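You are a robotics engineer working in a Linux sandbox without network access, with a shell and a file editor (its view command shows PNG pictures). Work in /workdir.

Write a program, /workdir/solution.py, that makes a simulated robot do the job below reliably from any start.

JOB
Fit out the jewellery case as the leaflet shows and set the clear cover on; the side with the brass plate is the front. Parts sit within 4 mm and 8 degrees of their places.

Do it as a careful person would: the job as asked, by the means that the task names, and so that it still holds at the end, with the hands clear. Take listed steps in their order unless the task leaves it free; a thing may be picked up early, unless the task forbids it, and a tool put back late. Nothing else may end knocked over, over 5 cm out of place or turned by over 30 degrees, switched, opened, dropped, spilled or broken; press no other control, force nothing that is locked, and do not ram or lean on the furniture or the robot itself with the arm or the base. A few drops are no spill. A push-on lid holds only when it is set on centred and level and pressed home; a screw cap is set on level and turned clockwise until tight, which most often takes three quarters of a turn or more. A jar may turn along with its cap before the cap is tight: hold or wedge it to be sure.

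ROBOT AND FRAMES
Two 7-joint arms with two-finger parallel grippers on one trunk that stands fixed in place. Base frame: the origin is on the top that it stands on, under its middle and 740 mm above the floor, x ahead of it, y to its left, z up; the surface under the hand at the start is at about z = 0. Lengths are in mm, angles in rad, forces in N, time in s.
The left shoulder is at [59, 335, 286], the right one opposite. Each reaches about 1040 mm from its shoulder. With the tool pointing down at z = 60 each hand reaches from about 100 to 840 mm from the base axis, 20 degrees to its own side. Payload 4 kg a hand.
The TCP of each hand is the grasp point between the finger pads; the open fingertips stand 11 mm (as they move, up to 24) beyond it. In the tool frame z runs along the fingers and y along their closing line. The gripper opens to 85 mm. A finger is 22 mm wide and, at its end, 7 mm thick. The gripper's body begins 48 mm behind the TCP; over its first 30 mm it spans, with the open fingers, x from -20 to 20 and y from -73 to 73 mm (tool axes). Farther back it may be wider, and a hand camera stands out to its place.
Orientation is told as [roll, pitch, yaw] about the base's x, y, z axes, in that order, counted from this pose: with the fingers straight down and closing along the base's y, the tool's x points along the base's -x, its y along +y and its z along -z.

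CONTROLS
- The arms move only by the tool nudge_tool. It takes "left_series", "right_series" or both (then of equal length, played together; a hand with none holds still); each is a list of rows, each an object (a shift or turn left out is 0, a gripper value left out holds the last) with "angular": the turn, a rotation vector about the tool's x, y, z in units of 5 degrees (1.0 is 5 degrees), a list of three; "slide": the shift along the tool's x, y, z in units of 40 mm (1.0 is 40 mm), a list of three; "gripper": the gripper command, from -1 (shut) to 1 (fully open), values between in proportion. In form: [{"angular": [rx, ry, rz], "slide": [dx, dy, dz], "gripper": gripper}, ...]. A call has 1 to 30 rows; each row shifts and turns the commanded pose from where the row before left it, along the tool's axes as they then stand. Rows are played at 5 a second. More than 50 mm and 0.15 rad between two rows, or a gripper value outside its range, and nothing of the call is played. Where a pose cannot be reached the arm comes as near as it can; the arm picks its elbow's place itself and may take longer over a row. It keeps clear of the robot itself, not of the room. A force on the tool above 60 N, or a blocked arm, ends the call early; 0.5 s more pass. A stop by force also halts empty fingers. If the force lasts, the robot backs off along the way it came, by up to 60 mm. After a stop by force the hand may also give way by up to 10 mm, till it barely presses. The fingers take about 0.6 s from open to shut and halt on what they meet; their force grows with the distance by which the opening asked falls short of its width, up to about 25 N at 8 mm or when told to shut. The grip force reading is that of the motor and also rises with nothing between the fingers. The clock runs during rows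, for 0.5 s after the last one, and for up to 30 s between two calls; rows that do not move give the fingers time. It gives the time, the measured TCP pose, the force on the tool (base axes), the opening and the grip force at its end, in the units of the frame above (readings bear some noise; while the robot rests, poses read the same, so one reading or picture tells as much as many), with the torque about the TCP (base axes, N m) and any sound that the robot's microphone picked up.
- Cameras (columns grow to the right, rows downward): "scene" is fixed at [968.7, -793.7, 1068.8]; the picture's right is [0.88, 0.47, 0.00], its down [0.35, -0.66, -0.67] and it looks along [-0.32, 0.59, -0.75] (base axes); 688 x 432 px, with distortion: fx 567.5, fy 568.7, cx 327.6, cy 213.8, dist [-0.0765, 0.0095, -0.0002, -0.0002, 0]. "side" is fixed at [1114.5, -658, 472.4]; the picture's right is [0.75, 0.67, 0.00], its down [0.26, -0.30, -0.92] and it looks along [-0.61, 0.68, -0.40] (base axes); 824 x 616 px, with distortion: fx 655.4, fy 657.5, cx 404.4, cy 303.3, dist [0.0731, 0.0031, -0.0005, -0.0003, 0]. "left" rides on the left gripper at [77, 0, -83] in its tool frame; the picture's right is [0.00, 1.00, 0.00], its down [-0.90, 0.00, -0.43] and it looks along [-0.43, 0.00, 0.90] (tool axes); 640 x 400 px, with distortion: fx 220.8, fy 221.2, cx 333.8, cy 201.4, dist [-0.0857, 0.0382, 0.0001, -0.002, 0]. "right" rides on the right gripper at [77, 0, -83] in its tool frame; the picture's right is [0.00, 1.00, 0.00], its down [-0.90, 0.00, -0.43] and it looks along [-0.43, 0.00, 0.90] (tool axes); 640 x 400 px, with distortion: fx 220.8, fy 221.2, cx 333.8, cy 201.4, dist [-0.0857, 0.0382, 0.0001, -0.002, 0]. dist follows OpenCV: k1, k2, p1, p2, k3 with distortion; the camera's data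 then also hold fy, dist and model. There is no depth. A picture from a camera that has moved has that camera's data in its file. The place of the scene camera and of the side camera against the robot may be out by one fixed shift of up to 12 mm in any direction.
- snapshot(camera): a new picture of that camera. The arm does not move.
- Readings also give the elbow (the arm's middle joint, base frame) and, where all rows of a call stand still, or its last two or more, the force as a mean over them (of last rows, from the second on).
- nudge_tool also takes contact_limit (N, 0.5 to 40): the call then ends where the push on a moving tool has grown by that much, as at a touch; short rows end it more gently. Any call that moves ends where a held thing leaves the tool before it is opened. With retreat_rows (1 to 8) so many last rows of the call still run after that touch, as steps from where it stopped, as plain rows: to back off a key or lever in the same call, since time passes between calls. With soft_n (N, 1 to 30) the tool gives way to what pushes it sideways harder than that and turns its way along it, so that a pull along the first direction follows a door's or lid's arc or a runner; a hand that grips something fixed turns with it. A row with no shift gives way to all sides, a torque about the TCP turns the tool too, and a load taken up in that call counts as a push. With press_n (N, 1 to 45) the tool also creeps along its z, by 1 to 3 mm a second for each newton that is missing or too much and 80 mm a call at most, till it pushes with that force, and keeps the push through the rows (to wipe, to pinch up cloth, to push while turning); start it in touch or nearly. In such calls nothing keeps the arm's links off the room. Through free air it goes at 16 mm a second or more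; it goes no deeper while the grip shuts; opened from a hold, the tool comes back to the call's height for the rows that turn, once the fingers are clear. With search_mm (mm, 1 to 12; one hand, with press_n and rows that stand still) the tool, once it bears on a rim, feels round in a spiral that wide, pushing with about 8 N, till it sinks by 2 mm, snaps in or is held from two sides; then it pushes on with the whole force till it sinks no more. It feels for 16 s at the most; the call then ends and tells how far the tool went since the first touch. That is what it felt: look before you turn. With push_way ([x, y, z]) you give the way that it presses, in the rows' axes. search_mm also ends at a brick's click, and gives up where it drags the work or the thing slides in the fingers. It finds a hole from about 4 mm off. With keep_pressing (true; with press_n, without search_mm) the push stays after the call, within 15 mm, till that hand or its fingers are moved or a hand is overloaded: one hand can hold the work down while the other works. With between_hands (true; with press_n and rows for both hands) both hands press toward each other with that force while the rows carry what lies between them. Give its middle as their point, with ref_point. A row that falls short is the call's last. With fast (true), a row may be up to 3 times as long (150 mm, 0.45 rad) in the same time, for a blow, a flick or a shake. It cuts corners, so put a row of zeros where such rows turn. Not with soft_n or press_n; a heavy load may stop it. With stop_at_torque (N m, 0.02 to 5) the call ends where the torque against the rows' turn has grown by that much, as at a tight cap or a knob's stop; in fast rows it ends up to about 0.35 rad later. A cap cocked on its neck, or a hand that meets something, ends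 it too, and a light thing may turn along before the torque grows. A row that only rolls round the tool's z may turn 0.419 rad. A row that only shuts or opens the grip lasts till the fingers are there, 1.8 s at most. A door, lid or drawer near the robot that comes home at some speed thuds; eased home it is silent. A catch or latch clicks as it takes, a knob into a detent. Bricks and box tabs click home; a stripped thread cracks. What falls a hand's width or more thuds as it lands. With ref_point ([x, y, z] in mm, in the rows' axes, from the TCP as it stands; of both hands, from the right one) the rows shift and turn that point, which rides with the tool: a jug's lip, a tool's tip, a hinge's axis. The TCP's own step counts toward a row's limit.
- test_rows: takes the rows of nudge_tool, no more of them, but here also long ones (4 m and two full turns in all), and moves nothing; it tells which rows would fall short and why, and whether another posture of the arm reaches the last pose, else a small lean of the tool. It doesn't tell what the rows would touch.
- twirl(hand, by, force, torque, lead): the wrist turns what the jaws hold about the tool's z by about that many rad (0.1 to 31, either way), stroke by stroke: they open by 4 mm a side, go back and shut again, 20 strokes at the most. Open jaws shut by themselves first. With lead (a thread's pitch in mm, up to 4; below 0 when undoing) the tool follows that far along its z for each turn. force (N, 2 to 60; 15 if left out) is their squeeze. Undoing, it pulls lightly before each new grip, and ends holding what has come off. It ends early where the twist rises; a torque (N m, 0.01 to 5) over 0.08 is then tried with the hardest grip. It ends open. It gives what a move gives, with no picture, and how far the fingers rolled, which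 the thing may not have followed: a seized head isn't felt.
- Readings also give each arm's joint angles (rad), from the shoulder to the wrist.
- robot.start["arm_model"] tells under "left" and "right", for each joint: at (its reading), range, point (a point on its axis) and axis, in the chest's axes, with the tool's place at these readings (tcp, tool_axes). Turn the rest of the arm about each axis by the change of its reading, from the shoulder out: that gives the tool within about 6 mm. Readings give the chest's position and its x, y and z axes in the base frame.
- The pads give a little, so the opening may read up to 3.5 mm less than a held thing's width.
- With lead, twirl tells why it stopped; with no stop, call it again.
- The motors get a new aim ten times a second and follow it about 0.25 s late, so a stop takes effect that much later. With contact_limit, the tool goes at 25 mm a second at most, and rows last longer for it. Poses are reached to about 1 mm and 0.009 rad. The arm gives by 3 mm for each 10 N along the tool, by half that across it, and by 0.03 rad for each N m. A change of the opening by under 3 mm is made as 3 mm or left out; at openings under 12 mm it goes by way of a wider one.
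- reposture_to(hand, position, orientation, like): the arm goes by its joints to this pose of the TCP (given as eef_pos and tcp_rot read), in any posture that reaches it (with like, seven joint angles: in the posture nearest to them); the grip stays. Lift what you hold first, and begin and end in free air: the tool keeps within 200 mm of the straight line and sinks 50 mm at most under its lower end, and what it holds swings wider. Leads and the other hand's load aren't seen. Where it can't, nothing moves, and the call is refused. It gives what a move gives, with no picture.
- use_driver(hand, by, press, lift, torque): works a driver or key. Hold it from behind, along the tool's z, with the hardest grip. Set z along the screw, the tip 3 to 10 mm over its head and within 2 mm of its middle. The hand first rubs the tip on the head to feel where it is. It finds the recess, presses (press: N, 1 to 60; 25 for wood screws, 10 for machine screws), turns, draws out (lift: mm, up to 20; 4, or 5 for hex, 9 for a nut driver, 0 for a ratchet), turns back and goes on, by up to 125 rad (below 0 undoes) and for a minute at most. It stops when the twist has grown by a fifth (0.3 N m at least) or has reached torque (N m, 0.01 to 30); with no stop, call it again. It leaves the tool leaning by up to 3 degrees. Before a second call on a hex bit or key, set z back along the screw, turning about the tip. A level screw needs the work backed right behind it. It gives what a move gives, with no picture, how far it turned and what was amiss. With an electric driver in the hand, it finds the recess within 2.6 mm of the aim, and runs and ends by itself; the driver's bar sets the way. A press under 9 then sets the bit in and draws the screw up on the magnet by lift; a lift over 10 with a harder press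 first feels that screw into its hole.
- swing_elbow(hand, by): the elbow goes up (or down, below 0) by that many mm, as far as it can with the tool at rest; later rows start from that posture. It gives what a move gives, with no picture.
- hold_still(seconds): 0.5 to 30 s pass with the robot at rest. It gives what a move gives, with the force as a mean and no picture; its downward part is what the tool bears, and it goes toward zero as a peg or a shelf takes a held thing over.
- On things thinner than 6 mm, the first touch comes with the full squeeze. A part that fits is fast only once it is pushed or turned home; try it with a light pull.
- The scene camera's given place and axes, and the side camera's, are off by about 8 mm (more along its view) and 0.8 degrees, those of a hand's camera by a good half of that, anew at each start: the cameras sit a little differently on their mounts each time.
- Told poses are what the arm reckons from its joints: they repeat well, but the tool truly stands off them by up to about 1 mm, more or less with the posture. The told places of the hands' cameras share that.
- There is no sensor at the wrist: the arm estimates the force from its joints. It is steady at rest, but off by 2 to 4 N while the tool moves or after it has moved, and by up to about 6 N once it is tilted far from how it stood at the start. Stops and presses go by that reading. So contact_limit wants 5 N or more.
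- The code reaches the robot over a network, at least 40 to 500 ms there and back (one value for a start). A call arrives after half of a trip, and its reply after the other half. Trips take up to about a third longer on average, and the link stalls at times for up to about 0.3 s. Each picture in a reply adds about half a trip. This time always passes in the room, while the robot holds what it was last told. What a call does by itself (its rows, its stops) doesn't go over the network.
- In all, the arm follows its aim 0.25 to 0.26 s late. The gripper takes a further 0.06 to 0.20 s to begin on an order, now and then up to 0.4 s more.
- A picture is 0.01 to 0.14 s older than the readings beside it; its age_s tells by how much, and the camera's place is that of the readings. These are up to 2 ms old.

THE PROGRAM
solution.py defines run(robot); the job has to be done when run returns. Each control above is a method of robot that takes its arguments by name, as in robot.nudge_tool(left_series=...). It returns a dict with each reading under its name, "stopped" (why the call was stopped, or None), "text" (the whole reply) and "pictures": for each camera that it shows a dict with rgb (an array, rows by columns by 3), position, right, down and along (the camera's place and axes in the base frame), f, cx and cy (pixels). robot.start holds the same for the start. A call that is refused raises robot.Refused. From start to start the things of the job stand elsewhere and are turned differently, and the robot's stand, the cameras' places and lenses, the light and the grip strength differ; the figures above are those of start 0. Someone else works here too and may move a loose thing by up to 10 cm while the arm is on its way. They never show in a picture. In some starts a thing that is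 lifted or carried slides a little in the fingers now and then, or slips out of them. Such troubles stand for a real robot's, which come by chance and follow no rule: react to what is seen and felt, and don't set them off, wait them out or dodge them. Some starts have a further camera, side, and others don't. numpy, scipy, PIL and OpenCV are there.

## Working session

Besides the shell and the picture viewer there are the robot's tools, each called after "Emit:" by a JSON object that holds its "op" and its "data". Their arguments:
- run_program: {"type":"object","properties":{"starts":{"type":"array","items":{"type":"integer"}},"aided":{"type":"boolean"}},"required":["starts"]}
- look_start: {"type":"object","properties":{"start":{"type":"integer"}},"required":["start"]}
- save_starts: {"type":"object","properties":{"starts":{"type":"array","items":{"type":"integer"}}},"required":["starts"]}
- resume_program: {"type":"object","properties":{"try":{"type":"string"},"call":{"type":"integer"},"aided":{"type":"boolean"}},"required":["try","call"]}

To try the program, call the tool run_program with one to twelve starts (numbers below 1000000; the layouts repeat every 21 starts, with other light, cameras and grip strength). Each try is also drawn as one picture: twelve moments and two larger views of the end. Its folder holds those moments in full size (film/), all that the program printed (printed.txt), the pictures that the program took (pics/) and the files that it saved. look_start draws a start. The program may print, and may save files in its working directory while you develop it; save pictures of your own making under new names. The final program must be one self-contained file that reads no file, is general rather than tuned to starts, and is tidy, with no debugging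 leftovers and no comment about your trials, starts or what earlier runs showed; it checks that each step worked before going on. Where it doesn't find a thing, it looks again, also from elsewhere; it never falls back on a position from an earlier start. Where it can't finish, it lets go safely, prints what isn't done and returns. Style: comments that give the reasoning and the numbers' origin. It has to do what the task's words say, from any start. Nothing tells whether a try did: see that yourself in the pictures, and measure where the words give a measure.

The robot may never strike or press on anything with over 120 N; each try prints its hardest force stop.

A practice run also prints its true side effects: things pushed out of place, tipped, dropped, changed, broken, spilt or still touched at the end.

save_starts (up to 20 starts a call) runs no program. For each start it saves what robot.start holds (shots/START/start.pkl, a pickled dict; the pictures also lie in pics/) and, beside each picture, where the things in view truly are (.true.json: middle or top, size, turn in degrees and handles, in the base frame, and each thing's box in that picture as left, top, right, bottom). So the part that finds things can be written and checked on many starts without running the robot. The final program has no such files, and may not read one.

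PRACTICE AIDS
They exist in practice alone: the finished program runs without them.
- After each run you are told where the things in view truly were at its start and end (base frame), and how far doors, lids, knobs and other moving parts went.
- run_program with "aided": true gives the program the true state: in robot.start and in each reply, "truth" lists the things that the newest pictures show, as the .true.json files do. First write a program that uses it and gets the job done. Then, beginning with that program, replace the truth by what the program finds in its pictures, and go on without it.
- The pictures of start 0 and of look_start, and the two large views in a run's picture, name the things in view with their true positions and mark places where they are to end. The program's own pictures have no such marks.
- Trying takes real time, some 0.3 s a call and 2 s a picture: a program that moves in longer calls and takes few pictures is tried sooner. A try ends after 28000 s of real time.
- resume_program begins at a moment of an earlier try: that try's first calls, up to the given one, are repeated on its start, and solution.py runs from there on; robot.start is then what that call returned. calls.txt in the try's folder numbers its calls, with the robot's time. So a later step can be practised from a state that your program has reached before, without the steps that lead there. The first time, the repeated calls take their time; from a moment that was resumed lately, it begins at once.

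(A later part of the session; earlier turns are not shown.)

```bash
cd /workdir; cat dev/p3_see.py
```

```text
# ---------------------------------------------------------------------------------- pictures

class Eye:
    """What is known about one hand's camera at this start."""

    def __init__(self):
        self.fix = np.eye(4)  # from its told pose to its true one
        self.doubt = 7.0      # how far off it may still be
        self.table = None     # the table's colour as it sees it, for its white balance


class View:
    """One picture of a hand's camera, with the tool's pose and opening at the time."""

    def __init__(self, picture, eye, tool, gap):
        self.eye, self.tool, self.gap = eye, tool, gap
        self.rgb = np.asarray(picture["rgb"], np.float32)
        axes = np.stack([picture["right"], picture["down"], picture["along"]], axis=1)
        self.told = pose(picture["position"], Rotation.from_matrix(axes).as_matrix())
        self.focal = np.array([picture["f"], picture.get("fy", picture["f"])])
        self.centre = np.array([picture["cx"], picture["cy"]])
        self.dist = picture.get("dist", (0, 0, 0, 0, 0))
        self.maps = {}
        if eye.table is None:
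            eye.table = self.table_colour()

    @property
    def pose(self):
        return self.told @ self.eye.fix

    def pixels(self, local):
        """Where points given in the camera's frame show, by OpenCV's lens model."""
        k1, k2, p1, p2, k3 = self.dist
        x, y = np.moveaxis(np.clip(local[..., :2] / np.maximum(local[..., 2:], 1.0), -3, 3), -1, 0)
        r2 = x * x + y * y
        radial = 1 + r2 * (k1 + r2 * (k2 + r2 * k3))
        bent = (x * radial + 2 * p1 * x * y + p2 * (r2 + 2 * x * x),
                y * radial + p1 * (r2 + 2 * y * y) + 2 * p2 * x * y)
        return np.stack(bent, axis=-1) * self.focal + self.centre

    def project(self, points):
        return self.pixels(apply(inv(self.pose), points))

    @staticmethod
    def read(image, pixels):
        """An image's values at pixels, interpolated; 0 outside."""
        flat = pixels.reshape(-1, 2).astype(np.float32)
        grid = np.resize(flat, (len(flat) // 1024 + 1, 1024, 2))  # remap takes only so many columns
        values = cv2.remap(image, grid, None, cv2.INTER_LINEAR).reshape(-1, *image.shape[2:])
        return values[:len(flat)].reshape(pixels.shape[:-1] + image.shape[2:])

    def silhouette(self, solids, T):
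        """A picture that is 1 where solids at the pose T show."""
        mask = np.zeros(self.rgb.shape[:2], np.float32)
        for solid in solids:
            local = apply(inv(self.pose) @ T, solid.wire)
            pixels = self.pixels(local[local[:, 2] > 25]).clip(-900, 1500).astype(np.int32)
            if len(pixels):
                cv2.fillConvexPoly(mask, cv2.convexHull(pixels), 1)
        return mask

    def free(self, pixels):
        """Which pixels lie in the picture and clear of the hand's own fingers."""
        key = "free", self.eye.doubt
        if key not in self.maps:
            size = 2 * round(2.5 * self.eye.doubt) + 1  # a millimetre at the fingers is 2.5 pixels
            hidden = cv2.dilate(self.silhouette(gripper(self.gap), self.tool), np.ones((size, size)))
            self.maps[key] = np.pad(1 - hidden[4:-4, 4:-4], 4)
        return self.read(self.maps[key], pixels) > 0.9

    def table_colour(self):
        """The median of the bright, warm pixels over the strip where the kit is laid out."""
        x, y = np.meshgrid(np.arange(330, 640, 6), np.arange(-450, 600, 6))
        pixels = self.project(np.stack([x, y, 0 * x], axis=-1).reshape(-1, 3))
        logs = np.log(self.read(self.rgb, pixels[self.free(pixels)]) + 6)
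        warm = (logs[:, 0] - logs[:, 2] > 0.2) & (logs[:, 1] - logs[:, 2] > 0.1)
        bright = logs[:, 1] > np.percentile(logs[:, 1], 55)
        return np.median(logs[warm & bright] if (warm & bright).sum() > 50 else logs[bright], axis=0)

    def ratios(self):
        """Log ratios against the table's colour: red - green, blue - green, and green."""
        logs = np.log(cv2.GaussianBlur(self.rgb, (0, 0), 0.7) + 6) - self.eye.table
        red, blue, light = logs[..., 0] - logs[..., 1], logs[..., 2] - logs[..., 1], logs[..., 1]
        table = light[(abs(red) < 0.05) & (abs(blue) < 0.07) & (light > -0.5)]
        return red, blue, light - (np.percentile(table, 70) if len(table) > 3000 else 0)  # the exposure varies

    def likeness(self, colour):
        """How much each pixel looks like a material, from 0 to 1.

        The ratios measure: rolls (-.7, .23, -.3), pillows (.18, .37, 0), the knob (.11, .31, -.5),
        the lining (.33, .42, -.9), boards (-.18, .31, -.6), the cone (-.12, .2, .15). A divider's
        upturned faces are cream (-.08, .12, .1); its upright ones are as tan as the table.
        """
        if colour not in self.maps:
            red, blue, light = self.ratios
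            magenta = ramp(red, -0.02, 0.1) * ramp(blue, 0.14, 0.28)
            self.maps[colour] = {
                "teal": lambda: ramp(red + 0.6 * blue, -0.11, -0.28),
                "pink": lambda: magenta * (0.6 + 0.4 * ramp(light, -1.1, -0.4)),
                "light pink": lambda: magenta * ramp(light, -0.95, -0.5),
                "mauve": lambda: magenta,
                "pale": lambda: ramp(red, 0.1, 0.02) * ramp(red, -0.4, -0.3) * ramp(light, -1.3, -0.9),
                "dark": lambda: np.max([ramp(light, -0.1, -1.0), magenta, self.likeness("teal")], axis=0),
                "white": lambda: ramp(light, -0.5, -0.05) * ramp(blue, 0.06, 0.15) * ramp(red, 0.04, -0.03),
                "board": lambda: ramp(red, -0.05, -0.12) * ramp(red, -0.4, -0.3) * ramp(blue, 0.18, 0.26),
                "tan": lambda: ramp(blue, 0.27, 0.15) * ramp(red, -0.25, -0.15) * ramp(light, -1.6, -1.1),
                "cream": lambda: (ramp(blue - red, 0.06, 0.14) * ramp(red, 0.03, -0.02) * ramp(light, -1.0, -0.7)
                                  * np.maximum(ramp(blue - red, 0.38, 0.28), ramp(light, -0.1, 0.1))),
                # A board's edge blurs to cream too, in a line that the opening removes.
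                "wood": lambda: np.maximum(0.55 * self.likeness("tan"),
                                           cv2.morphologyEx(self.likeness("cream"), cv2.MORPH_OPEN, np.ones((3, 3)))),
            }[colour]().astype(np.float32)
        return self.maps[colour]


def find_edges(view, shape, T, reach, others=()):
    """Looks within reach pixels of the outline of shape at pose T for the picture's edges.

    A wide search takes only the contour, where the shape's material ends. A narrow one takes any
    change of colour, which places an edge without bias. others are things that may hide it.
    Gives, for all samples in sight: their indices, normals in the picture, offsets, and strengths.
    """
    camera = view.pose[:3, 3]
    index, across, contour = shape.outline(apply(inv(T), camera), 1 / view.focal[0])
    points = shape.points[index]
    world = apply(T, points)
    pixels = view.project(world)
    tangent = view.project(apply(T, points + 0.1 * shape.along[index])) - pixels
    normal = unit(tangent[:, ::-1] * (1, -1))
    normal *= np.sign(((view.project(apply(T, points + 0.1 * across)) - pixels) * normal).sum(axis=1))[:, None]
    wide = reach > 3 and shape.colour != "glass"
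    keep = view.free(pixels) & (contour | (not wide))
    for other in others:
        if other.shape is not COVER and other.near_sight(camera, apply(T, shape.middle), shape.radius):
            back = inv(other.T)
            for nudge in (-1.5, 1.5):
                beside = world + nudge * across @ T[:3, :3].T
                keep &= ~other.shape.blocks(apply(back, camera), apply(back, beside), 0.97)
    index, pixels, normal = index[keep], pixels[keep], normal[keep]

    steps = np.arange(-reach - 1.5, reach + 1.51, 0.5)
    lines = pixels[:, None] + steps[:, None] * normal[:, None]
    image = view.likeness(shape.colour) if wide else view.rgb
    sideways = normal[:, None, ::-1] * (1, -1)
    profile = sum(view.read(image, lines + k * sideways) for k in (-1.5, 0, 1.5)) / 3
    change = profile[:, 4:] - profile[:, :-4]  # over 2 pixels, about the width of the blur
    strength = -60 * change if wide else norm(change, axis=-1)
    steps = steps[2:-2]
    peak = (strength[:, 1:-1] >= strength[:, :-2]) & (strength[:, 1:-1] >= strength[:, 2:])
    merit = peak * strength[:, 1:-1] * np.exp(-0.5 * (steps[1:-1] / reach) ** 2)
    best, rows = merit.argmax(axis=1) + 1, np.arange(len(index))
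    before, top, after = (strength[rows, best + k] for k in (-1, 0, 1))
    offset = steps[best] + 0.25 * np.clip((before - after) / np.minimum(before - 2 * top + after, -1e-6), -2, 2)
    found = peak[rows, best - 1] & view.free(pixels + offset[:, None] * normal)
    return index, normal, offset, np.where(found, np.maximum(top, 0), 0)


# Spreads of a pose: three turns, three shifts. Hundreds of samples outweigh all but very small ones.
FREE = (0.3, 0.3, 0.5, 50, 50, 20)
FLAT = (0.0005, 0.0005, 0.5, 50, 50, 0.02)   # flat on something of known height
UPRIGHT = (0.002, 0.002, 0.5, 50, 50, 0.5)   # the same, with room for the arm's own error
MOUNT = (0.01, 0.01, 0.01, 4, 4, 8)          # a hand's camera: 0.5 degrees and 4 mm, more along its view


def fit(shape, views, T, spread, reaches=(10, 6, 4, 2.5, 2, 1.5), axes=np.eye(3), others=(), eye=None):
    """Moves the pose T till the shape's outline lies on the edges in the views.

    spread tells how far it may go, about and along axes. With eye, that camera's place on its
    mount is fitted too. Gives the pose and the share of the outline that lies on an edge.
    """
    prior, support = T, 0.0
    stiffness = 1 / np.square(np.r_[spread, MOUNT if eye else [1e-6] * 6])
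    for reach in reaches:
        matches = [(view, *find_edges(view, shape, T, reach, others)) for view in views]
        aims = [view.project(apply(T, shape.points[index])) + offset[:, None] * normal
                for view, index, normal, offset, _ in matches]
        for width in (reach, 0.5 * reach, 0.3 * reach):
            gone = np.zeros(12)
            gone[:6] = np.r_[rotvec(T @ inv(prior)) @ axes, (T - prior)[:3, 3] @ axes]
            if eye:
                gone[6:] = np.r_[rotvec(eye.fix), eye.fix[:3, 3]]
            matrix, pull, hits = np.diag(stiffness), -stiffness * gone, []
            for (view, index, normal, _, strength), aim in zip(matches, aims):
                world = apply(T, shape.points[index])
                local = apply(inv(view.pose), world)
                pixels = view.pixels(local)
                miss = ((aim - pixels) * normal).sum(axis=1)
                slope = np.stack([((view.pixels(local + step) - pixels) * normal).sum(axis=1) * 100
                                  for step in np.eye(3) / 100], axis=1)
                outer = slope @ view.pose[:3, :3].T
                jacobian = np.hstack([np.cross(world - T[:3, 3], outer) @ axes, outer @ axes,
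                                      -np.cross(local, slope), -slope])
                # Neighbouring samples err alike, so each counts as a 1 pixel measurement at best.
                weight = ramp(strength, 3, 20) / (1 + (miss / width) ** 2) ** 2
                matrix += jacobian.T @ (jacobian * weight[:, None])
                pull += jacobian.T @ (weight * miss)
                hits.append((strength > 5) & (abs(miss) < max(1.0, 0.3 * reach)))
            step = np.linalg.solve(matrix, pull)
            T = pose(T[:3, 3] + axes @ step[3:6], turn(*axes @ step[:3])[:3, :3] @ T[:3, :3])
            if eye:
                eye.fix = eye.fix @ shift(*step[9:]) @ turn(*step[6:9])
            hits = np.concatenate(hits)
            support = hits.sum() / max(len(hits), 25)
    return T, support


def least_support(shape, views, T, others=()):
    """The share of an outline that lies on edges, of its worse direction: low if a fit slid along the other."""
    hits, ways = [], []
    for view in views:
        index, _, offset, strength = find_edges(view, shape, T, 1.5, others)
        hits.extend((strength > 10) & (abs(offset) < 1.2))
        ways.extend(np.argmax(abs(shape.along[index]), axis=1))
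    hits, ways = np.array(hits), np.array(ways)
    return min((hits[ways == k].mean() for k in (0, 1) if (ways == k).sum() >= 15), default=0.0)
```

```bash
cd /workdir; cat dev/p4_find.py
```

```text
# ---------------------------------------------------------------------------- finding things

CELL = 2.0    # the grain of maps from above
BOARD = 6.0   # the thickness of the two boards
FOUND = 0.45  # real things fit with merits over 0.6, look-alikes under 0.4
SURE = 0.7    # a part fitted with the wrong side up stays under this

# What to look for from above: a material, the heights at which the thing is solid over its
# footprint (be it on the table or on a board), and the footprint's half length and width.
STANDING = {CASE: ("dark", (14, 35), (107, 72)), COVER: ("mauve", (77,), (11, 11)),
            LONG: ("tan", (8, 27), (103, 2.5)), SHORT: ("tan", (8, 27), (68, 2.5)),
            ROLL: ("teal", (10, 26), (22.5, 15.5)), PILLOW: ("pink", (10, 26), (22.5, 30.5)),
            CONE: ("white", (9,), (23, 30.5))}
FALLEN = {COVER: [("mauve", (z,), (11, 11)) for z in (70, 90, 110)],
          **{shape: [("cream", (z,), (shape.high[0], half)) for z, half in ((8, 10), (30, 10), (28, 2.5), (40, 2.5), (56, 2.5))]
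             for shape in DIVIDERS},
          **{shape: [(colour, (z,), (18, 18)) for z in (25, 55)]
             for shape, colour in ((ROLL, "teal"), (PILLOW, "light pink"), (CONE, "white"))}}


def map_from_above(views, colour, levels, region):
    """For each cell of a region, how much all the levels over it look like a material."""
    x, y = np.meshgrid(np.arange(*region[:2], CELL), np.arange(*region[2:], CELL))
    total, count = np.zeros(x.shape, np.float32), np.zeros(x.shape, np.float32)
    for view in views:
        pixels = view.project(np.stack([np.stack([x, y, 0 * x + z], axis=-1) for z in levels]))
        weight = view.free(pixels).all(axis=0) / (1 + (np.hypot(x - view.pose[0, 3], y - view.pose[1, 3]) / 250) ** 4)
        total += weight * view.read(view.likeness(colour), pixels).min(axis=0)
        count += weight
    return x, y, total / np.maximum(count, 0.05)


def leaflet_edge(views):
    """The x of the leaflet's foot: nothing else is so white over 200 mm."""
    x, _, white = map_from_above(views, "white", (2,), (200, 500, -500, 650))
    return float(np.max(x[cv2.blur(white, (3, 100)) > 0.6], initial=230))


def footprints(views, region, most, colour, levels, half, others=()):
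    """Up to most places (x, y, yaw, match) where the map from above matches a footprint that no other thing has."""
    x, y, likeness = map_from_above(views, colour, levels, region)
    cells, half = np.stack([x, y, 0 * x + levels[0]], axis=-1), np.array(half)
    steps = np.arange(-(norm(half) // CELL) - 12, norm(half) // CELL + 13) * CELL
    grid = np.stack([*np.meshgrid(steps, steps), np.zeros((len(steps),) * 2)], axis=-1)
    yaws, margin = np.arange(0, math.pi, 4 / norm(half)), 17 if colour == "dark" else 7  # the plinth is 10 wide
    match = []
    for yaw in yaws:
        local = apply(turn(z=-yaw), grid)[..., :2]
        outside = (abs(local) - half).max(axis=-1)
        inside, around = outside < 0, (outside > margin) & (outside < margin + 7)
        quarters = [around & (local * signs > 0).all(axis=-1) for signs in itertools.product((-1, 1), repeat=2)]
        match.append(cv2.filter2D(likeness, -1, inside / inside.sum())
                     - np.max([cv2.filter2D(likeness, -1, quarter / quarter.sum()) for quarter in quarters], axis=0))
    best, which = np.max(match, axis=0), np.argmax(match, axis=0)
    for other in others:
        if other.shape not in (CASE, COVER):
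            near = np.hypot(x - other.middle[0], y - other.middle[1]) < other.shape.radius + 4
            best[near] *= other.distance(cells[near] * (1, 1, 0) + other.middle * (0, 0, 1)) > 4
    places = []
    while len(places) < most and best.max() > 0.05:
        k = np.unravel_index(best.argmax(), best.shape)
        places.append((x[k], y[k], yaws[which[k]], best[k]))
        local = apply(inv(shift(x[k], y[k]) @ turn(z=yaws[which[k]])), cells)
        best[(abs(local[..., :2]) < half + 12).all(axis=-1)] = 0
    return places


def nearest_views(views, place, count):
    """The views that show a place, the closest first."""
    ring = np.add(place, [(0, 0, 0), (10, 10, 0), (10, -10, 0), (-10, 10, 0), (-10, -10, 0)])
    showing = [view for view in views if view.free(view.project(ring)).sum() >= 3]
    return sorted(showing, key=lambda view: norm(view.pose[:3, 3] - place))[:count]


def contrast(shape, views, T, others=()):
    """How much more a shape's contour has its material's colour inside than outside.

    Of a divider the worst quarter counts, so that a short one can't pass for the long one.
    """
    values, quarters = [], []
    borders = np.array([-0.5, 0, 0.5] if shape in DIVIDERS else []) * shape.high[0]
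    for view in views:
        index, normal, _, _ = find_edges(view, shape, T, 3.1, others)
        pixels, likeness = view.project(apply(T, shape.points[index])), view.likeness(shape.colour)
        inside = np.maximum(view.read(likeness, pixels - 1.3 * normal), view.read(likeness, pixels - 3 * normal))
        values.extend(inside - view.read(likeness, pixels + 2.5 * normal))
        quarters.extend(np.digitize(shape.points[index, 0], borders))
    values, quarters = np.array(values), np.array(quarters)
    return min((values[quarters == k].mean() for k in range(4) if (quarters == k).sum() > 4), default=1.0)


def topside(shape, views, T):
    """How much the faces that a part turns up have their colour; an empty cell is darker than a pillow."""
    colour = {ROLL: "teal", PILLOW: "light pink", CONE: "pale"}.get(shape, "cream")
    points, normals = shape.skin
    world = apply(T, points[unit(normals) @ T[2, :3] > 0.6])
    values = [view.read(view.likeness(colour), pixels)[view.free(pixels)]
              for view in views for pixels in [view.project(world)]]
    return np.concatenate(values).sum() / max(sum(map(len, values)), 1)


def resting(shape, attitude, x, y, yaw, level):
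    """The pose in which a shape, turned by attitude, lies on a level with its middle over x, y."""
    corners = apply(attitude, shape.corners)
    middle = (corners.min(axis=0) + corners.max(axis=0)) / 2
    return shift(x, y, level) @ turn(z=yaw) @ shift(-middle[0], -middle[1], -corners[:, 2].min()) @ attitude


def apart(shape, A, B):
    """The most that a corner of a shape differs between two poses."""
    return norm(apply(A, shape.corners) - apply(B, shape.corners), axis=1).max()


def laid_flat(shape, T, level):
    """The pose nearest to T in which a shape has one of its sides flat on a level."""
    k = np.argmax(abs(T[2, :3]))
    up = T[:3, k] * np.sign(T[2, k])
    T = pose(T[:3, 3], turn(*unit(np.cross(up, (0, 0, 1))) * math.acos(min(up[2], 1)))[:3, :3] @ T[:3, :3])
    return shift(z=level - apply(T, shape.corners)[:, 2].min()) @ T


def ground(views, place, others):
    """The levels that a thing over a place can lie on, by what is seen round it."""
    if any(other.shape is CASE and other.distance(np.array([*place[:2], 5])) < 0 for other in others):
        return [FLOOR, FLOOR + 24, RIM]
    angles = np.arange(24) * 15 * DEG
    ring = np.stack([place[0] + 40 * np.cos(angles), place[1] + 40 * np.sin(angles), 0 * angles + BOARD], axis=1)
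    board, table = (sum(view.read(view.likeness(colour), view.project(ring)).sum() for view in views)
                    for colour in ("board", "tan"))
    return [0] * int(board < 1.5 * table + 2) + [BOARD] * int(board > 0.15 * table)


def tumble(shape, views, T, turns, others=()):
    """Searches at random round T, by about turns (about its axes), for the pose that covers most of its colour."""
    random, (points, normals), maps = np.random.default_rng(0), shape.skin, []
    for view in views:
        evidence = 2 * view.likeness(shape.colour) - 1
        for other in others:
            if other.shape.colour == shape.colour and other.near_sight(view.pose[:3, 3], T[:3, 3], shape.radius):
                evidence = np.minimum(evidence, 1 - view.silhouette(other.shape.solids, other.T))
        maps.append(evidence * view.free(np.moveaxis(np.indices(evidence.shape)[::-1], 0, -1)))
    places, axes = apply(T, [shape.middle]), T[None, :3, :3]
    for scale in np.geomspace(1, 0.04, 12):
        parents = np.arange(400) % len(places)
        places = places[parents] + random.normal(0, 10 * scale, (400, 3))
        axes = axes[parents] @ Rotation.from_rotvec(random.normal(0, scale, (400, 3)) * turns).as_matrix()
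        world = (points - shape.middle) @ axes.transpose(0, 2, 1) + places[:, None]
        outward, score = normals @ axes.transpose(0, 2, 1), 0
        for view, evidence in zip(views, maps):
            sight = view.pose[:3, 3] - world
            area = np.maximum((outward * sight).sum(axis=-1), 0) / norm(sight, axis=-1) ** 3
            score += (area * view.read(evidence, view.project(world))).sum(axis=1) * norm((view.pose - T)[:3, 3]) ** 2
        best = np.argsort(-score)[:20]
        places, axes = places[best], axes[best]
    return pose(places[0], axes[0]) @ shift(*-shape.middle)


def refit(shape, views, T, others=(), reaches=(6, 4, 2.5, 2, 1.5)):
    """Fits a thing that is about at T; gives its pose and a merit up to 1."""
    if shape is COVER:
        T, _ = fit(KNOB, views, T, (0.002, 0.002, 0.002, 50, 50, 2), reaches, others=others)
        T, support = fit(COVER, views, T, (0.002, 0.002, 0.1, 5, 5, 1), (3, 2.5, 2, 1.5), others=others)
        return T, min(1.0, 1.5 * support) * ramp(contrast(KNOB, views, T, others), 0, 0.4)
    T, support = fit(shape, views, T, FREE, reaches, others=others)
    # A free fit tilts by some degrees to please stray edges, so it has to beat a flat one clearly.
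    results = [(T, support - 0.08)]
    for level in ground(views, apply(T, shape.middle), others):
        flat = laid_flat(shape, T, level)
        if abs(flat[2, 3] - T[2, 3]) < 10:
            results.append(fit(shape, views, flat, FLAT, (6, 4, 2.5, 2, 1.5), others=others))
    T, support = max(results, key=lambda result: result[1])
    usual = {ROLL: 0.75, PILLOW: 0.6, CONE: 0.45}.get(shape, 0.3)  # the least contrast of true fits
    return T, support * ramp(contrast(shape, views, T, others), 0, usual) * ramp(topside(shape, views, T), 0.25, 0.62)


def fit_upright(shape, views, x, y, yaw, others=()):
    """Fits a thing that stands about x, y on a board; gives its pose and a merit up to 1."""
    if shape is COVER:  # the knob gives its place; take the turn that its faint edges agree with best
        T, _ = fit(KNOB, views, shift(x, y, BOARD), (0.002, 0.002, 0.002, 50, 50, 2), (8, 5, 3, 2), others=others)
        T = max((T @ turn(z=yaw) for yaw in np.arange(0, math.pi, 2 * DEG)),
                key=lambda T: sum(ramp(find_edges(view, COVER, T, 2.5)[3], 2, 8).sum() for view in views))
        return refit(COVER, views, T, others)
    best = np.eye(4), -1.0
    for k in (0,) if shape in DIVIDERS else (0, 2, 1, 3):
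        T = resting(shape, np.eye(4), x, y, yaw + k * math.pi / 4, BOARD)
        result = refit(shape, views, fit(shape, views, T, UPRIGHT, (12, 8), others=others)[0], others)
        best = max(best, result, key=lambda result: result[1])
        if best[1] > SURE:
            break
    return best


def fit_fallen(shape, views, T, others=()):
    """Fits a thing that lies about at T, turned in whichever way; gives its pose and a merit up to 1."""
    if shape in DIVIDERS:
        turns, flips = (1.5, 0.15, 0.1), [turn(x=k * math.pi / 2) for k in range(4)]
    else:
        turns, flips = 1.2, [pose(axes=axes) for axes in Rotation.create_group("O").as_matrix().round()
                             if tuple(axes[:, 0]) > tuple(-axes[:, 0])]
    # Colour gives the place and the rough lie; edges tell which of the like-shaped sides is which.
    middle, best = shift(*shape.middle), (tumble(shape, views, T, turns, others), -1.0)
    for _ in range(2):
        fits = [fit(shape, views, best[0] @ middle @ flip @ inv(middle), FREE, (9, 7, 4, 2.5, 2), others=others)
                for flip in flips]
        fits.sort(key=lambda result: -result[1] - contrast(shape, views, result[0], others))
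        best = max(best, *(refit(shape, views, T, others) for T, _ in fits[:3]), key=lambda result: result[1])
    return best


def fit_about(shape, views, T, merit, others=()):
    """Looks for a better fit than the pose T with that merit, unless it is beyond doubt."""
    if merit > SURE or shape is COVER:
        return T, merit
    fallen, better = fit_fallen(shape, views, T, others)
    return (fallen, better) if better > merit + 0.05 else (T, merit)


def search(shape, views, region, most, others=()):
    """Up to most things of a shape in a region that are none of the others: first standing, then fallen ones."""
    found = []
    for standing, looks in ((True, [STANDING[shape]]), (False, FALLEN[shape])):
        known, results = [*others, *found], []
        for look in looks if len(found) < most else ():
            for x, y, yaw, match in footprints(views, region, most - len(found) + (5 if standing else 1), *look, known):
                near = nearest_views(views, (x, y, look[1][-1]), 3)
                if near and standing:
                    results.append((*fit_upright(shape, near, x, y, yaw, known), match))
                elif near:
                    T = shift(x, y, look[1][-1] - 10 * (look[2][1] < 5)) @ turn(z=yaw) @ shift(*-shape.middle)
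                    results.append((*fit_fallen(shape, near, T, known), match))
        for T, merit, match in sorted(results, key=lambda result: -result[1] - 0.5 * result[2]):
            note("    try", shape.name, standing, match, T, merit)  # dev
            skin = apply(T, shape.skin[0])
            if (merit > FOUND and len(found) < most and skin[:, 2].min() > -8 and skin[:, 0].min() > region[0] - 10
                    and all((other.distance(skin) < 2).mean() < 0.3 for other in (*others, *found))):
                if standing:
                    T, _ = fit_about(shape, nearest_views(views, apply(T, shape.middle), 3), T, merit + 0.1, [*others, *found])
                found.append(Thing(shape, T))
    return found


def sits(shape, views, seat, others):
    """Whether a part is seen at a pose, as it would be when fully down."""
    if shape is COVER:
        T, merit = refit(COVER, views, seat, others)
        note("  check", merit, inv(seat) @ T, true(Thing(shape, T)))  # dev
        return merit > FOUND and apart(COVER, T, seat) < 5
    T, support = fit(shape, views, seat, FLAT, (3, 2.5, 2, 1.5), others=others)
    colour = topside(shape, views, T)
    note("  check", support, colour, inv(seat) @ T, true(Thing(shape, T)))  # dev
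    return support > 0.6 and colour > 0.45 and apart(shape, T, seat) < 4
```

```bash
cd /workdir; grep -v "pic s" runs/017_start26/log.txt | cut -c1-260 | head -120
```

```text
29 107s calibrated right 0.87 <4.6 2.6 -6.9|0.2 -0.1 -0.0> <555.9 191.2 -0.1|-0.0 -0.1 95.6> ERR(-0 -1 -0|-0 tilt 0/0)
38 139s calibrated left 0.88 <-2.0 2.3 -1.0|-0.7 0.4 -0.2> <555.8 193.0 -0.1|0.0 0.0 95.6> ERR(-0 1 -0|-0 tilt 0/0)
38 139s gold [0.95 0.30] back 380.00
38 143s     try cover True 0.49 <482.4 -85.4 5.2|0.0 -0.0 89.9> 1.00
38 143s     try cover True 0.27 <673.7 527.3 3.7|0.0 0.0 17.7> 0.35
38 143s     try cover True 0.40 <532.2 536.6 12.6|0.0 0.0 135.7> 0.25
38 143s     try cover True 0.12 <447.2 -382.1 4.3|0.0 0.0 107.2> 0.28
38 143s     try cover True 0.08 <414.2 -251.1 2.2|-0.0 0.0 134.5> 0.24
38 143s     try cover True 0.14 <374.5 -381.3 7.8|0.0 0.0 100.1> 0.16
38 147s     try long divider True 0.83 <443.7 466.9 21.0|7.3 -0.4 89.9> 0.76
38 147s     try long divider True 0.58 <575.4 430.6 18.0|-0.0 0.0 -0.1> 0.03
38 147s     try long divider True 0.57 <575.2 380.8 18.0|0.0 0.0 0.0> 0.01
38 147s     try long divider True 0.58 <566.5 481.4 18.0|0.0 -0.0 0.4> 0.00
38 147s     try long divider True 0.25 <375.3 -218.9 15.9|-28.3 -2.3 1.2> 0.00
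38 147s     try long divider True 0.24 <444.5 589.5 18.0|0.0 0.0 89.1> 0.00
38 150s     try short divider True 0.89 <594.4 430.8 18.0|-0.0 0.0 -0.3> 0.96
38 150s     try short divider True 0.89 <594.8 481.3 18.0|0.0 0.0 -0.1> 0.94
38 150s     try short divider True 0.87 <595.0 379.2 19.1|-8.7 0.0 -0.2> 0.81
38 150s     try short divider True 0.30 <510.1 431.0 18.0|-0.0 0.0 -0.5> 0.00
38 150s     try short divider True 0.29 <396.8 -216.9 12.0|0.0 -0.0 7.9> 0.00
38 150s     try short divider True 0.29 <508.8 478.7 18.0|0.0 0.0 3.0> 0.00
38 150s     try short divider True 0.29 <509.4 380.1 19.0|8.1 -0.0 178.8> 0.00
38 150s     try short divider True 0.21 <440.8 582.0 18.0|-0.0 0.0 102.2> 0.00
38 151s     try ring roll True 0.96 <668.0 -30.8 24.4|0.0 -0.0 5.2> 0.99
38 151s     try ring roll True 0.92 <595.9 -21.9 24.4|0.0 -0.0 3.9> 0.86
38 151s     try ring roll True 0.87 <708.9 -201.6 22.2|7.8 8.4 38.0> 0.82
38 151s     try ring roll True 0.83 <633.9 -195.1 24.4|0.0 0.0 126.1> 0.82
38 154s     try ring cone True 0.63 <594.7 -85.5 6.0|-0.0 -0.0 -0.0> 0.91
38 154s     try ring cone True 0.13 <779.1 -284.8 0.0|0.0 0.0 -97.2> 0.29
38 154s     try ring cone True 0.11 <595.2 -44.2 6.0|0.0 -0.0 178.6> 0.29
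38 154s     try ring cone True 0.17 <764.8 -342.1 28.8|8.2 -8.0 171.6> 0.21
38 154s     try ring cone True 0.11 <510.6 14.1 -17.3|-29.8 -1.8 179.4> 0.13
38 154s     try ring cone True 0.11 <521.0 -172.1 10.7|2.5 -47.7 -92.6> 0.10
38 156s     try watch pillow True 0.93 <676.7 553.3 24.4|-0.0 -0.0 134.6> 0.83
38 156s     try watch pillow True 0.89 <528.8 554.5 24.4|0.0 -0.0 137.8> 0.83
38 156s found cover <482.4 -85.4 5.2|0.0 -0.0 89.9> ERR(0 -0 -1|-0 tilt 0/0)
38 156s found long divider <443.7 466.9 21.0|7.3 -0.4 89.9> ERR(-1 2 3|-0 tilt 7/0)
38 156s found short divider <594.4 430.8 18.0|-0.0 0.0 -0.3> ERR(-1 1 0|-0 tilt 0/0)
38 156s found short divider <594.8 481.3 18.0|0.0 0.0 -0.1> ERR(-0 1 -0|-0 tilt 0/0)
38 156s found short divider <595.0 379.2 19.1|-8.7 0.0 -0.2> ERR(-0 -1 1|-0 tilt 9/0)
38 156s found ring roll <668.0 -30.8 24.4|0.0 -0.0 5.2> ERR(-0 0 -1|0 tilt 0/0)
38 156s found ring roll <595.9 -21.9 24.4|0.0 -0.0 3.9> ERR(-0 0 -1|-0 tilt 0/0)
38 156s found ring roll <708.9 -201.6 22.2|7.8 8.4 38.0> ERR(1 -2 -1|1 tilt 11/12)
38 156s found ring roll <633.9 -195.1 24.4|0.0 0.0 126.1> ERR(-0 -0 -1|0 tilt 0/0)
38 156s found ring cone <594.7 -85.5 6.0|-0.0 -0.0 -0.0> ERR(-0 -0 -1|-0 tilt 0/0)
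38 156s found watch pillow <676.7 553.3 24.4|-0.0 -0.0 134.6> ERR(-0 0 -1|1 tilt 0/0)
38 156s found watch pillow <528.8 554.5 24.4|0.0 -0.0 137.8> ERR(-0 0 -1|1 tilt 0/0)
38 156s ==== 0 long divider
38 156s   plan 11.17 
44 180s inspect long divider <445.0 466.4 18.0|-0.0 0.0 89.9> 0.92 was <443.7 466.9 21.0|7.3 -0.4 89.9> ERR(0 1 -0|-0 tilt 0/0)
44 180s   plan 11.10 
48 190s gripped long divider 4.00 31.6 <444.9 492.2 41.7|-179.7 0.4 90.0> [ 0.4  0.5 -0.1]
49 191s   in hand 1.00 moved <0.3 0.4 0.0|0.0 -0.0 0.1> ERR(-1 2 -0|0 tilt 0/0)
50 202s   watch <428.6 89.4 143.7|157.8 12.2 132.7> 0.85 -6.73
52 214s   watched long divider [0.90 0.41 0.90 0.36 0.71] <-0.3 0.0 0.5|-0.0 -0.2 -0.0> ERR(0 -1 -0|-0 tilt 1/1)
53 216s   case 0.83 <0.1 0.1 0.5|-0.0 -0.0 0.0> ERR(-0 1 0|-0 tilt 0/0)
53 216s   held 1.00 <-0.2 -0.2 0.0|0.0 -0.0 0.1> ERR(-0 0 0|-0 tilt 1/1)
53 216s   miss <-1.5 -1.1 17.8|0.2 0.5 0.2>
55 219s   watched long divider [0.94 0.95 0.94 0.40 0.94] <-0.7 0.1 0.7|-0.0 -0.1 0.0> ERR(1 -0 -0|0 tilt 0/0)
56 221s   case 0.83 <-0.3 -0.0 -0.2|0.0 -0.0 0.0> ERR(-0 1 0|-0 tilt 0/0)
56 221s   held 1.00 <-0.3 -0.0 0.0|-0.0 -0.0 -0.0> ERR(-0 1 0|0 tilt 0/0)
56 221s   miss <0.2 0.2 0.0|0.0 -0.2 -0.4>
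57 230s STOP stopped in row 27 (left hand): the force on the tool changed by as much as was asked <558.9 164.6 47.4|-179.6 0.4 -84.1> 4.00 [-1.3  1.3  0.2]
57 230s   inserted, short by -0.90 [-1.3  1.3  0.2] 4.00
67 259s   case 0.79 <0.0 0.1 0.0|0.2 -0.1 0.0> ERR(-0 1 0|-0 tilt 0/0)
67 259s   check 0.82 0.92 <0.9 0.2 -0.0|-0.0 0.0 0.2> ERR(-0 1 1|-0 tilt 0/0)
67 259s ==== 1 short divider
67 259s   plan 10.11 
67 259s   plan 10.13 
67 259s   plan 10.11 
73 276s inspect short divider <594.7 381.2 18.0|0.0 0.0 0.1> 0.97 was <595.0 379.2 19.1|-8.7 0.0 -0.2> ERR(-0 1 -0|0 tilt 0/0)
73 276s   plan 10.10 
77 288s gripped short divider 4.00 31.7 <575.0 380.5 41.2|-179.8 0.0 0.1> [-0.2 -0.9 -0.8]
78 290s   in hand 1.00 moved <0.1 0.9 0.0|-0.0 -0.0 -0.0> ERR(-0 1 -0|0 tilt 0/0)
79 296s   watch <522.8 60.1 128.6|-157.8 12.2 -12.7> 0.85 -7.02
81 311s   watched short divider [0.88 0.88 0.88 0.88 0.51] <-0.5 0.0 0.7|-0.0 0.1 0.0> ERR(-0 1 -0|0 tilt 0/1)
82 313s   case 0.88 <0.3 -0.4 -0.3|-0.2 0.1 0.0> ERR(0 1 -0|-0 tilt 0/0)
82 313s   held 0.99 <-0.2 -0.0 0.0|-0.0 -0.0 0.1> ERR(-0 1 0|1 tilt 1/1)
82 313s   miss <-0.6 -0.0 20.5|-0.1 0.5 -0.1>
84 317s   watched short divider [0.81 0.80 0.80 0.81 0.45] <-0.6 0.0 1.0|-0.0 0.1 -0.0> ERR(-0 1 -1|0 tilt 0/0)
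85 319s   case 0.92 <-0.4 -0.1 0.1|0.0 0.0 0.0> ERR(0 1 0|-0 tilt 0/0)
85 319s   held 0.99 <-0.1 -0.0 -0.0|0.0 -0.0 0.1> ERR(0 1 -0|0 tilt 0/0)
85 319s   miss <0.3 0.4 0.7|0.3 -0.3 0.4>
86 332s STOP stopped in row 27 (left hand): the force on the tool changed by as much as was asked <537.3 190.1 47.2|-179.8 0.2 5.7> 4.00 [-0.2  0.6  0.2]
86 332s   inserted, short by -0.07 [-0.2  0.6  0.2] 4.00
96 356s   case 0.85 <0.1 -0.2 -0.3|0.0 0.1 0.0> ERR(0 1 -0|-0 tilt 0/0)
96 356s   check 0.97 0.97 <0.0 -0.1 -0.0|0.0 0.0 -0.2> ERR(0 1 0|-0 tilt 0/0)
96 356s ==== 2 short divider
96 356s   plan 10.13 
96 356s   plan 10.15 
102 368s inspect short divider <594.7 431.3 18.0|0.0 0.0 0.1> 0.96 was <594.4 430.8 18.0|-0.0 0.0 -0.3> ERR(-0 1 0|0 tilt 0/0)
102 368s   plan 10.13 
106 379s gripped short divider 4.00 31.0 <574.4 430.6 40.9|-179.9 -0.1 0.1> [ 0.4 -0.5 -0.3]
107 380s   in hand 1.00 moved <-0.0 1.2 0.0|-0.0 -0.0 -0.0> ERR(-0 2 0|0 tilt 0/0)
108 387s   watch <494.9 22.7 128.8|-157.8 12.2 -27.7> 0.86 -7.06
110 398s   watched short divider [0.87 0.87 0.88 0.35 0.37] <0.1 0.0 0.8|-0.0 -0.1 0.0> ERR(1 1 -1|0 tilt 0/0)
111 400s   case 0.89 <0.0 -0.0 -0.0|-0.1 -0.1 -0.1> ERR(0 1 -0|-0 tilt 0/0)
111 400s   held 1.00 <-0.0 -0.1 -0.0|-0.0 -0.0 0.1> ERR(1 1 0|0 tilt 0/0)
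111 400s   miss <0.2 -0.5 20.4|0.0 0.0 -0.3>
113 403s   watched short divider [0.90 0.90 0.90 0.38 0.43] <0.6 0.0 1.3|-0.0 -0.1 0.0> ERR(1 2 -1|-0 tilt 0/0)
114 405s   case 0.88 <0.0 0.2 0.1|0.1 -0.0 0.0> ERR(0 1 -0|-0 tilt 0/0)
114 405s   held 1.00 <-0.1 -0.1 -0.0|-0.0 -0.0 0.1> ERR(1 2 -0|-0 tilt 0/0)
114 405s   miss <0.3 0.4 -0.1|-0.0 -0.0 0.2>
115 417s STOP stopped in row 28 (left hand): the force on the tool changed by as much as was asked <540.6 138.9 46.8|179.8 -0.1 5.8> 4.00 [-1.1 -0.1  0.4]
115 417s   inserted, short by -0.38 [-1.1 -0.1  0.4] 4.00
125 443s   case 0.83 <0.1 -0.1 0.1|-0.1 0.0 -0.0> ERR(0 1 -0|-0 tilt 0/0)
125 443s   check 0.86 0.96 <-0.1 -0.4 -0.0|-0.0 -0.0 0.3> ERR(0 1 0|-0 tilt 0/0)
125 444s ==== 3 short divider
125 444s   plan 10.08 
131 458s inspect short divider <594.7 481.2 18.0|0.0 0.0 0.1> 0.96 was <594.8 481.3 18.0|0.0 0.0 -0.1> ERR(-0 1 0|0 tilt 0/0)
131 458s   plan 10.08 
135 468s gripped short divider 4.00 31.2 <574.8 481.1 42.6|180.0 -0.1 0.2> [ 0.4 -0.6 -0.1]
136 469s   in hand 1.00 moved <0.0 0.9 0.0|0.0 -0.0 -0.1> ERR(-0 2 0|0 tilt 0/1)
137 475s   watch <517.6 111.3 127.0|-157.8 12.2 -12.7> 0.85 -6.97
139 485s   watched short divider [0.84 0.83 0.83 0.83 0.42] <-0.3 0.0 1.3|-0.0 0.3 0.0> ERR(-0 1 -2|-1 tilt 0/0)
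140 487s   case 0.89 <-0.0 -0.1 0.2|0.0 0.0 0.0> ERR(0 1 0|-0 tilt 0/0)
140 487s   held 0.99 <1.9 -0.1 0.0|-0.0 -0.0 0.2> ERR(2 1 -1|-0 tilt 0/0)
140 487s   miss <1.7 0.2 18.5|0.3 0.1 0.0>
142 490s   watched short divider [0.92 0.92 0.92 0.92 0.46] <-0.8 0.1 0.9|-0.0 0.1 -0.0> ERR(-1 2 -2|-1 tilt 0/0)
143 491s   case 0.91 <0.0 0.1 0.1|0.0 0.0 0.0> ERR(0 1 0|-0 tilt 0/0)
```

```bash
cd /workdir; for r in 26 28 59; do echo "#### $r"; grep -E "STOP|TROUBLE|SLID|not there|watch <|NO watch|====|elbow" runs/017_start$r/log.txt | grep -v "as much as was asked" | cut -c1-230 | awk '/====/{last=$0;w="";next} /watch </{w=$0;next} {if(last!="")print last; if(w!="")print w; last="";w=""; print}' | head -32; done
```

```text
#### 26
154 527s ==== 4 ring roll
166 561s   watch <566.6 71.4 117.1|-157.8 12.2 -12.7> 0.86 -7.08
168 573s   SLID
171 578s   SLID
174 584s   SLID
179 605s not there <166.3 -613.7 22.3|22.2 -12.2 12.7> [ 0.7  0.8  0.7  0.9 -0.9  1.6 -0.5] [0.81 1.44 -0.71]
187 626s ==== 5 ring roll
194 653s TROUBLE the ring roll is not where it was
211 712s ==== 5 ring roll
224 761s elbow 36.87 131.21 <571.8 170.8 113.2|179.9 -10.0 8.0> [ 1.1  1.1  0.9  0.8 -0.7  1.3 -0.4] [0.51 1.21 -0.73]
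225 766s   watch <510.8 256.8 116.8|157.8 12.2 27.7> 0.86 -7.13
226 774s STOP stopped in row 14 (right hand): the force on the tool passed its limit at 60 N (the readings are from after the stop) <506.7 251.4 129.8|155.8 12.1 25.5> 84.80 [-0.8 -0.3 -1.1]
226 774s TROUBLE the left arm was stopped in row 14 (right hand): the force on the tool passed its limit at 60 N (the readings are from after the stop)
228 781s not there <106.7 288.0 132.5|-24.1 -12.0 -25.6> [-0.2  0.5 -0.1  1.7 -0.5  1.  -0.1] [1.08 1.04 0.05]
251 876s ==== 5 ring roll
264 931s   watch <509.9 257.9 115.4|157.8 12.2 27.7> 0.86 -7.15
265 935s not there <-43.8 70.4 -185.8|0.5 0.0 0.5> [-0.3  0.4 -0.3  1.5 -0.3  1.4 -0.4] [1.22 1.39 0.29]
266 939s not there <-2.9 1.2 -4.3|-1.2 0.5 1.6> [-0.4  0.6 -0.3  1.8 -0.4  0.8 -0.1] [0.97 0.86 -0.07]
268 943s   SLID
270 948s not there <4.3 4.6 2.4|-0.6 -0.7 1.0> [ 1.   1.1  0.5  0.9 -0.4  1.1 -0.6] [0.52 1.08 -0.83]
271 949s not there <2.5 4.5 2.3|-0.1 -0.3 0.6> [ 1.   1.1  0.5  0.9 -0.4  1.1 -0.6] [0.53 1.05 -0.83]
275 958s STOP stopped in row 1 (right hand): the arm was blocked (hand on the other arm) <570.1 164.0 88.7|-179.8 -13.1 5.2> 45.20 [-0.5 -0.1 -2.2]
275 958s TROUBLE the right arm was stopped in row 1 (right hand): the arm was blocked (hand on the other arm)
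299 1049s ==== 5 ring roll
312 1106s   watch <512.1 256.4 115.8|157.8 12.2 27.7> 0.86 -7.16
313 1112s not there <-42.6 71.5 -187.6|0.5 -0.1 0.5> [-0.4  0.4 -0.4  1.4 -0.3  1.4 -0.4] [1.21 1.40 0.30]
315 1118s   SLID
317 1122s not there <6.5 4.2 -1.6|-0.7 -0.1 0.8> [ 1.1  1.1  0.6  0.9 -0.4  1.1 -0.5] [0.53 1.08 -0.84]
331 1163s   watch <510.1 255.3 117.2|157.8 12.2 27.7> 0.86 -7.18
332 1170s not there <-5.1 13.5 -21.4|-4.0 0.8 2.5> [-0.5  0.6 -0.5  1.8 -0.3  0.8 -0.2] [1.01 0.90 -0.11]
333 1172s STOP stopped in row 1 (left hand): the force on the tool passed its limit at 72 N (the readings are from after the stop) (hand on the other arm) <512.6 251.6 141.4|152.4 10.4 25.5> 86.00 [-1.6  1.1  4.1]
333 1172s TROUBLE the left arm was stopped in row 1 (left hand): the force on the tool passed its limit at 72 N (the readings are from after the stop) (hand on the other arm)
#### 28
125 441s ==== 3 short divider
137 470s   watch <520.1 13.9 128.2|-157.8 12.2 -27.7> 0.87 -7.12
142 486s   SLID
151 515s   watch <518.3 14.0 127.5|-157.8 12.2 -27.7> 0.87 -7.14
153 527s   SLID
162 557s   watch <518.1 14.3 128.3|-157.8 12.2 -27.7> 0.86 -7.10
164 569s   SLID
167 574s   SLID
174 590s TROUBLE the short divider did not go in
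257 885s ==== 5 ring roll
269 919s   watch <524.4 108.5 116.6|-157.8 12.2 -12.7> 0.83 -6.75
270 928s not there <-7.2 -22.3 -30.5|4.6 1.5 -2.5> [ 0.4  0.8 -0.3  1.3 -0.3  0.9 -0.6] [0.78 0.92 -0.46]
271 931s STOP stopped in row 1 (right hand): the force on the tool passed its limit at 78 N (the readings are from after the stop) (hand on the other arm) <524.3 116.8 146.2|-152.8 10.1 -11.2> 85.60 [-3.8 -1.8  3.9]
271 931s TROUBLE the right arm was stopped in row 1 (right hand): the force on the tool passed its limit at 78 N (the readings are from after the stop) (hand on the other arm)
273 938s not there <124.2 -654.8 131.3|25.5 -10.6 11.7> [ 0.4  0.8 -0.3  1.2 -0.3  1.  -0.7] [0.81 1.02 -0.56]
303 1056s ==== 5 ring roll
315 1101s   watch <522.4 107.9 117.2|-157.8 12.2 -12.7> 0.84 -6.76
316 1112s not there <-8.1 -24.6 -36.6|5.3 1.9 -2.2> [ 0.3  0.8 -0.4  1.3 -0.2  0.8 -0.7] [0.80 0.91 -0.46]
317 1115s STOP stopped in row 2 (right hand): the force on the tool passed its limit at 72 N (the readings are from after the stop) (hand on the other arm) <525.7 116.2 161.0|-151.3 9.3 -11.1> 85.60 [-2.9 -1.8  2.9]
317 1115s TROUBLE the right arm was stopped in row 2 (right hand): the force on the tool passed its limit at 72 N (the readings are from after the stop) (hand on the other arm)
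319 1122s not there <125.2 -655.2 114.0|27.8 -9.5 11.3> [ 0.3  0.8 -0.4  1.3 -0.2  0.9 -0.7] [0.85 1.00 -0.53]
349 1245s ==== 5 ring roll
361 1290s   watch <521.8 108.8 116.7|-157.8 12.2 -12.7> 0.84 -6.83
362 1301s STOP stopped in row 23 (right hand): the force on the tool passed its limit at 62 N (the readings are from after the stop) (hand on the other arm) <528.5 118.0 163.6|-152.1 9.3 -11.2> 86.00 [-2.1 -2.   3.7]
362 1301s TROUBLE the right arm was stopped in row 23 (right hand): the force on the tool passed its limit at 62 N (the readings are from after the stop) (hand on the other arm)
364 1310s not there <127.7 -656.9 110.1|27.1 -9.6 11.5> [ 0.3  0.8 -0.5  1.2 -0.1  0.9 -0.8] [0.84 1.02 -0.56]
394 1439s ==== 5 ring roll
406 1489s   watch <521.4 108.3 116.4|-157.8 12.2 -12.7> 0.84 -6.77
407 1499s STOP stopped in row 23 (right hand): the force on the tool passed its limit at 62 N (the readings are from after the stop) (hand on the other arm) <525.6 117.2 161.8|-151.3 9.3 -10.9> 85.60 [-2.2 -1.1  2.2]
407 1499s TROUBLE the right arm was stopped in row 23 (right hand): the force on the tool passed its limit at 62 N (the readings are from after the stop) (hand on the other arm)
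409 1505s not there <126.0 -657.7 112.0|27.6 -9.6 11.2> [ 0.2  0.8 -0.7  1.2  0.1  0.9 -0.9] [0.84 1.01 -0.54]
439 1622s ==== 5 ring roll
#### 59
183 555s ==== 5 ring roll
195 589s   watch <525.9 78.3 117.5|-157.8 12.2 -12.7> 0.85 -6.92
196 598s not there <-5.0 -18.3 -26.2|4.2 1.1 -2.3> [ 0.7  0.8  0.3  1.4 -0.8  1.  -0.2] [0.80 0.92 -0.39]
197 600s STOP stopped in row 1 (right hand): the force on the tool passed its limit at 70 N (the readings are from after the stop) (hand on the other arm) <528.3 84.7 147.1|-153.1 9.9 -11.1> 85.50 [-2.8  0.2  3.9]
197 600s TROUBLE the right arm was stopped in row 1 (right hand): the force on the tool passed its limit at 70 N (the readings are from after the stop) (hand on the other arm)
199 605s not there <129.7 -622.2 127.6|25.8 -10.2 11.6> [ 0.7  0.7  0.3  1.3 -0.8  1.1 -0.3] [0.85 1.01 -0.49]
223 691s ==== 5 ring roll
235 731s   watch <526.6 78.8 117.3|-157.8 12.2 -12.7> 0.85 -6.90
236 739s not there <-7.9 -17.7 -25.3|4.0 1.0 -2.6> [ 0.6  0.8  0.2  1.4 -0.7  1.  -0.3] [0.80 0.92 -0.39]
237 742s STOP stopped in row 1 (right hand): the force on the tool passed its limit at 73 N (the readings are from after the stop) (hand on the other arm) <528.2 84.6 147.5|-153.1 10.3 -11.0> 85.50 [-1.9 -0.1  3.7]
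237 742s TROUBLE the right arm was stopped in row 1 (right hand): the force on the tool passed its limit at 73 N (the readings are from after the stop) (hand on the other arm)
239 749s not there <128.2 -625.1 125.8|25.9 -10.6 11.4> [ 0.6  0.7  0.2  1.3 -0.7  1.1 -0.4] [0.85 1.02 -0.49]
263 844s ==== 5 ring roll
275 888s   watch <526.1 78.6 116.4|-157.8 12.2 -12.7> 0.84 -6.88
276 897s not there <-4.8 -18.9 -26.7|4.3 1.5 -2.2> [ 0.5  0.8 -0.   1.4 -0.6  0.9 -0.4] [0.80 0.91 -0.40]
277 899s STOP stopped in row 1 (right hand): the force on the tool passed its limit at 75 N (the readings are from after the stop) (hand on the other arm) <529.0 86.5 146.4|-152.7 9.8 -11.1> 85.50 [-1.6  1.5  0.4]
277 899s TROUBLE the right arm was stopped in row 1 (right hand): the force on the tool passed its limit at 75 N (the readings are from after the stop) (hand on the other arm)
279 906s not there <130.3 -623.9 126.0|25.9 -10.0 11.7> [ 0.5  0.7  0.   1.3 -0.5  1.  -0.5] [0.85 1.01 -0.50]
303 992s ==== 5 ring roll
313 1029s TROUBLE the fingers did not close on the ring roll
334 1101s ==== 5 ring roll
346 1150s   watch <526.0 79.3 115.1|-157.8 12.2 -12.7> 0.83 -6.77
347 1159s not there <-6.8 -19.8 -27.9|4.0 1.5 -2.6> [ 0.3  0.8 -0.3  1.4 -0.3  0.8 -0.6] [0.80 0.91 -0.40]
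348 1161s STOP stopped in row 1 (right hand): the force on the tool passed its limit at 76 N (the readings are from after the stop) (hand on the other arm) <528.0 86.6 148.0|-152.9 9.7 -11.0> 85.50 [-1.  -0.3  2.6]
348 1161s TROUBLE the right arm was stopped in row 1 (right hand): the force on the tool passed its limit at 76 N (the readings are from after the stop) (hand on the other arm)
350 1168s not there <128.2 -625.5 128.3|26.2 -10.0 11.4> [ 0.3  0.7 -0.3  1.3 -0.3  0.9 -0.6] [0.85 1.00 -0.48]
374 1259s ==== 5 ring roll
387 1309s   watch <509.6 278.5 101.8|152.5 0.3 19.6> 0.87 -6.89
392 1322s   SLID
407 1359s   watch <507.0 275.5 103.1|152.5 0.3 19.6> 0.87 -6.88
408 1366s STOP stopped in row 14 (left hand): the force on the tool passed its limit at 64 N (the readings are from after the stop) (hand on the other arm) <511.0 271.1 138.1|148.0 -2.2 18.1> 85.10 [-1.8 -0.5  2.2]
408 1366s TROUBLE the left arm was stopped in row 14 (left hand): the force on the tool passed its limit at 64 N (the readings are from after the stop) (hand on the other arm)
```

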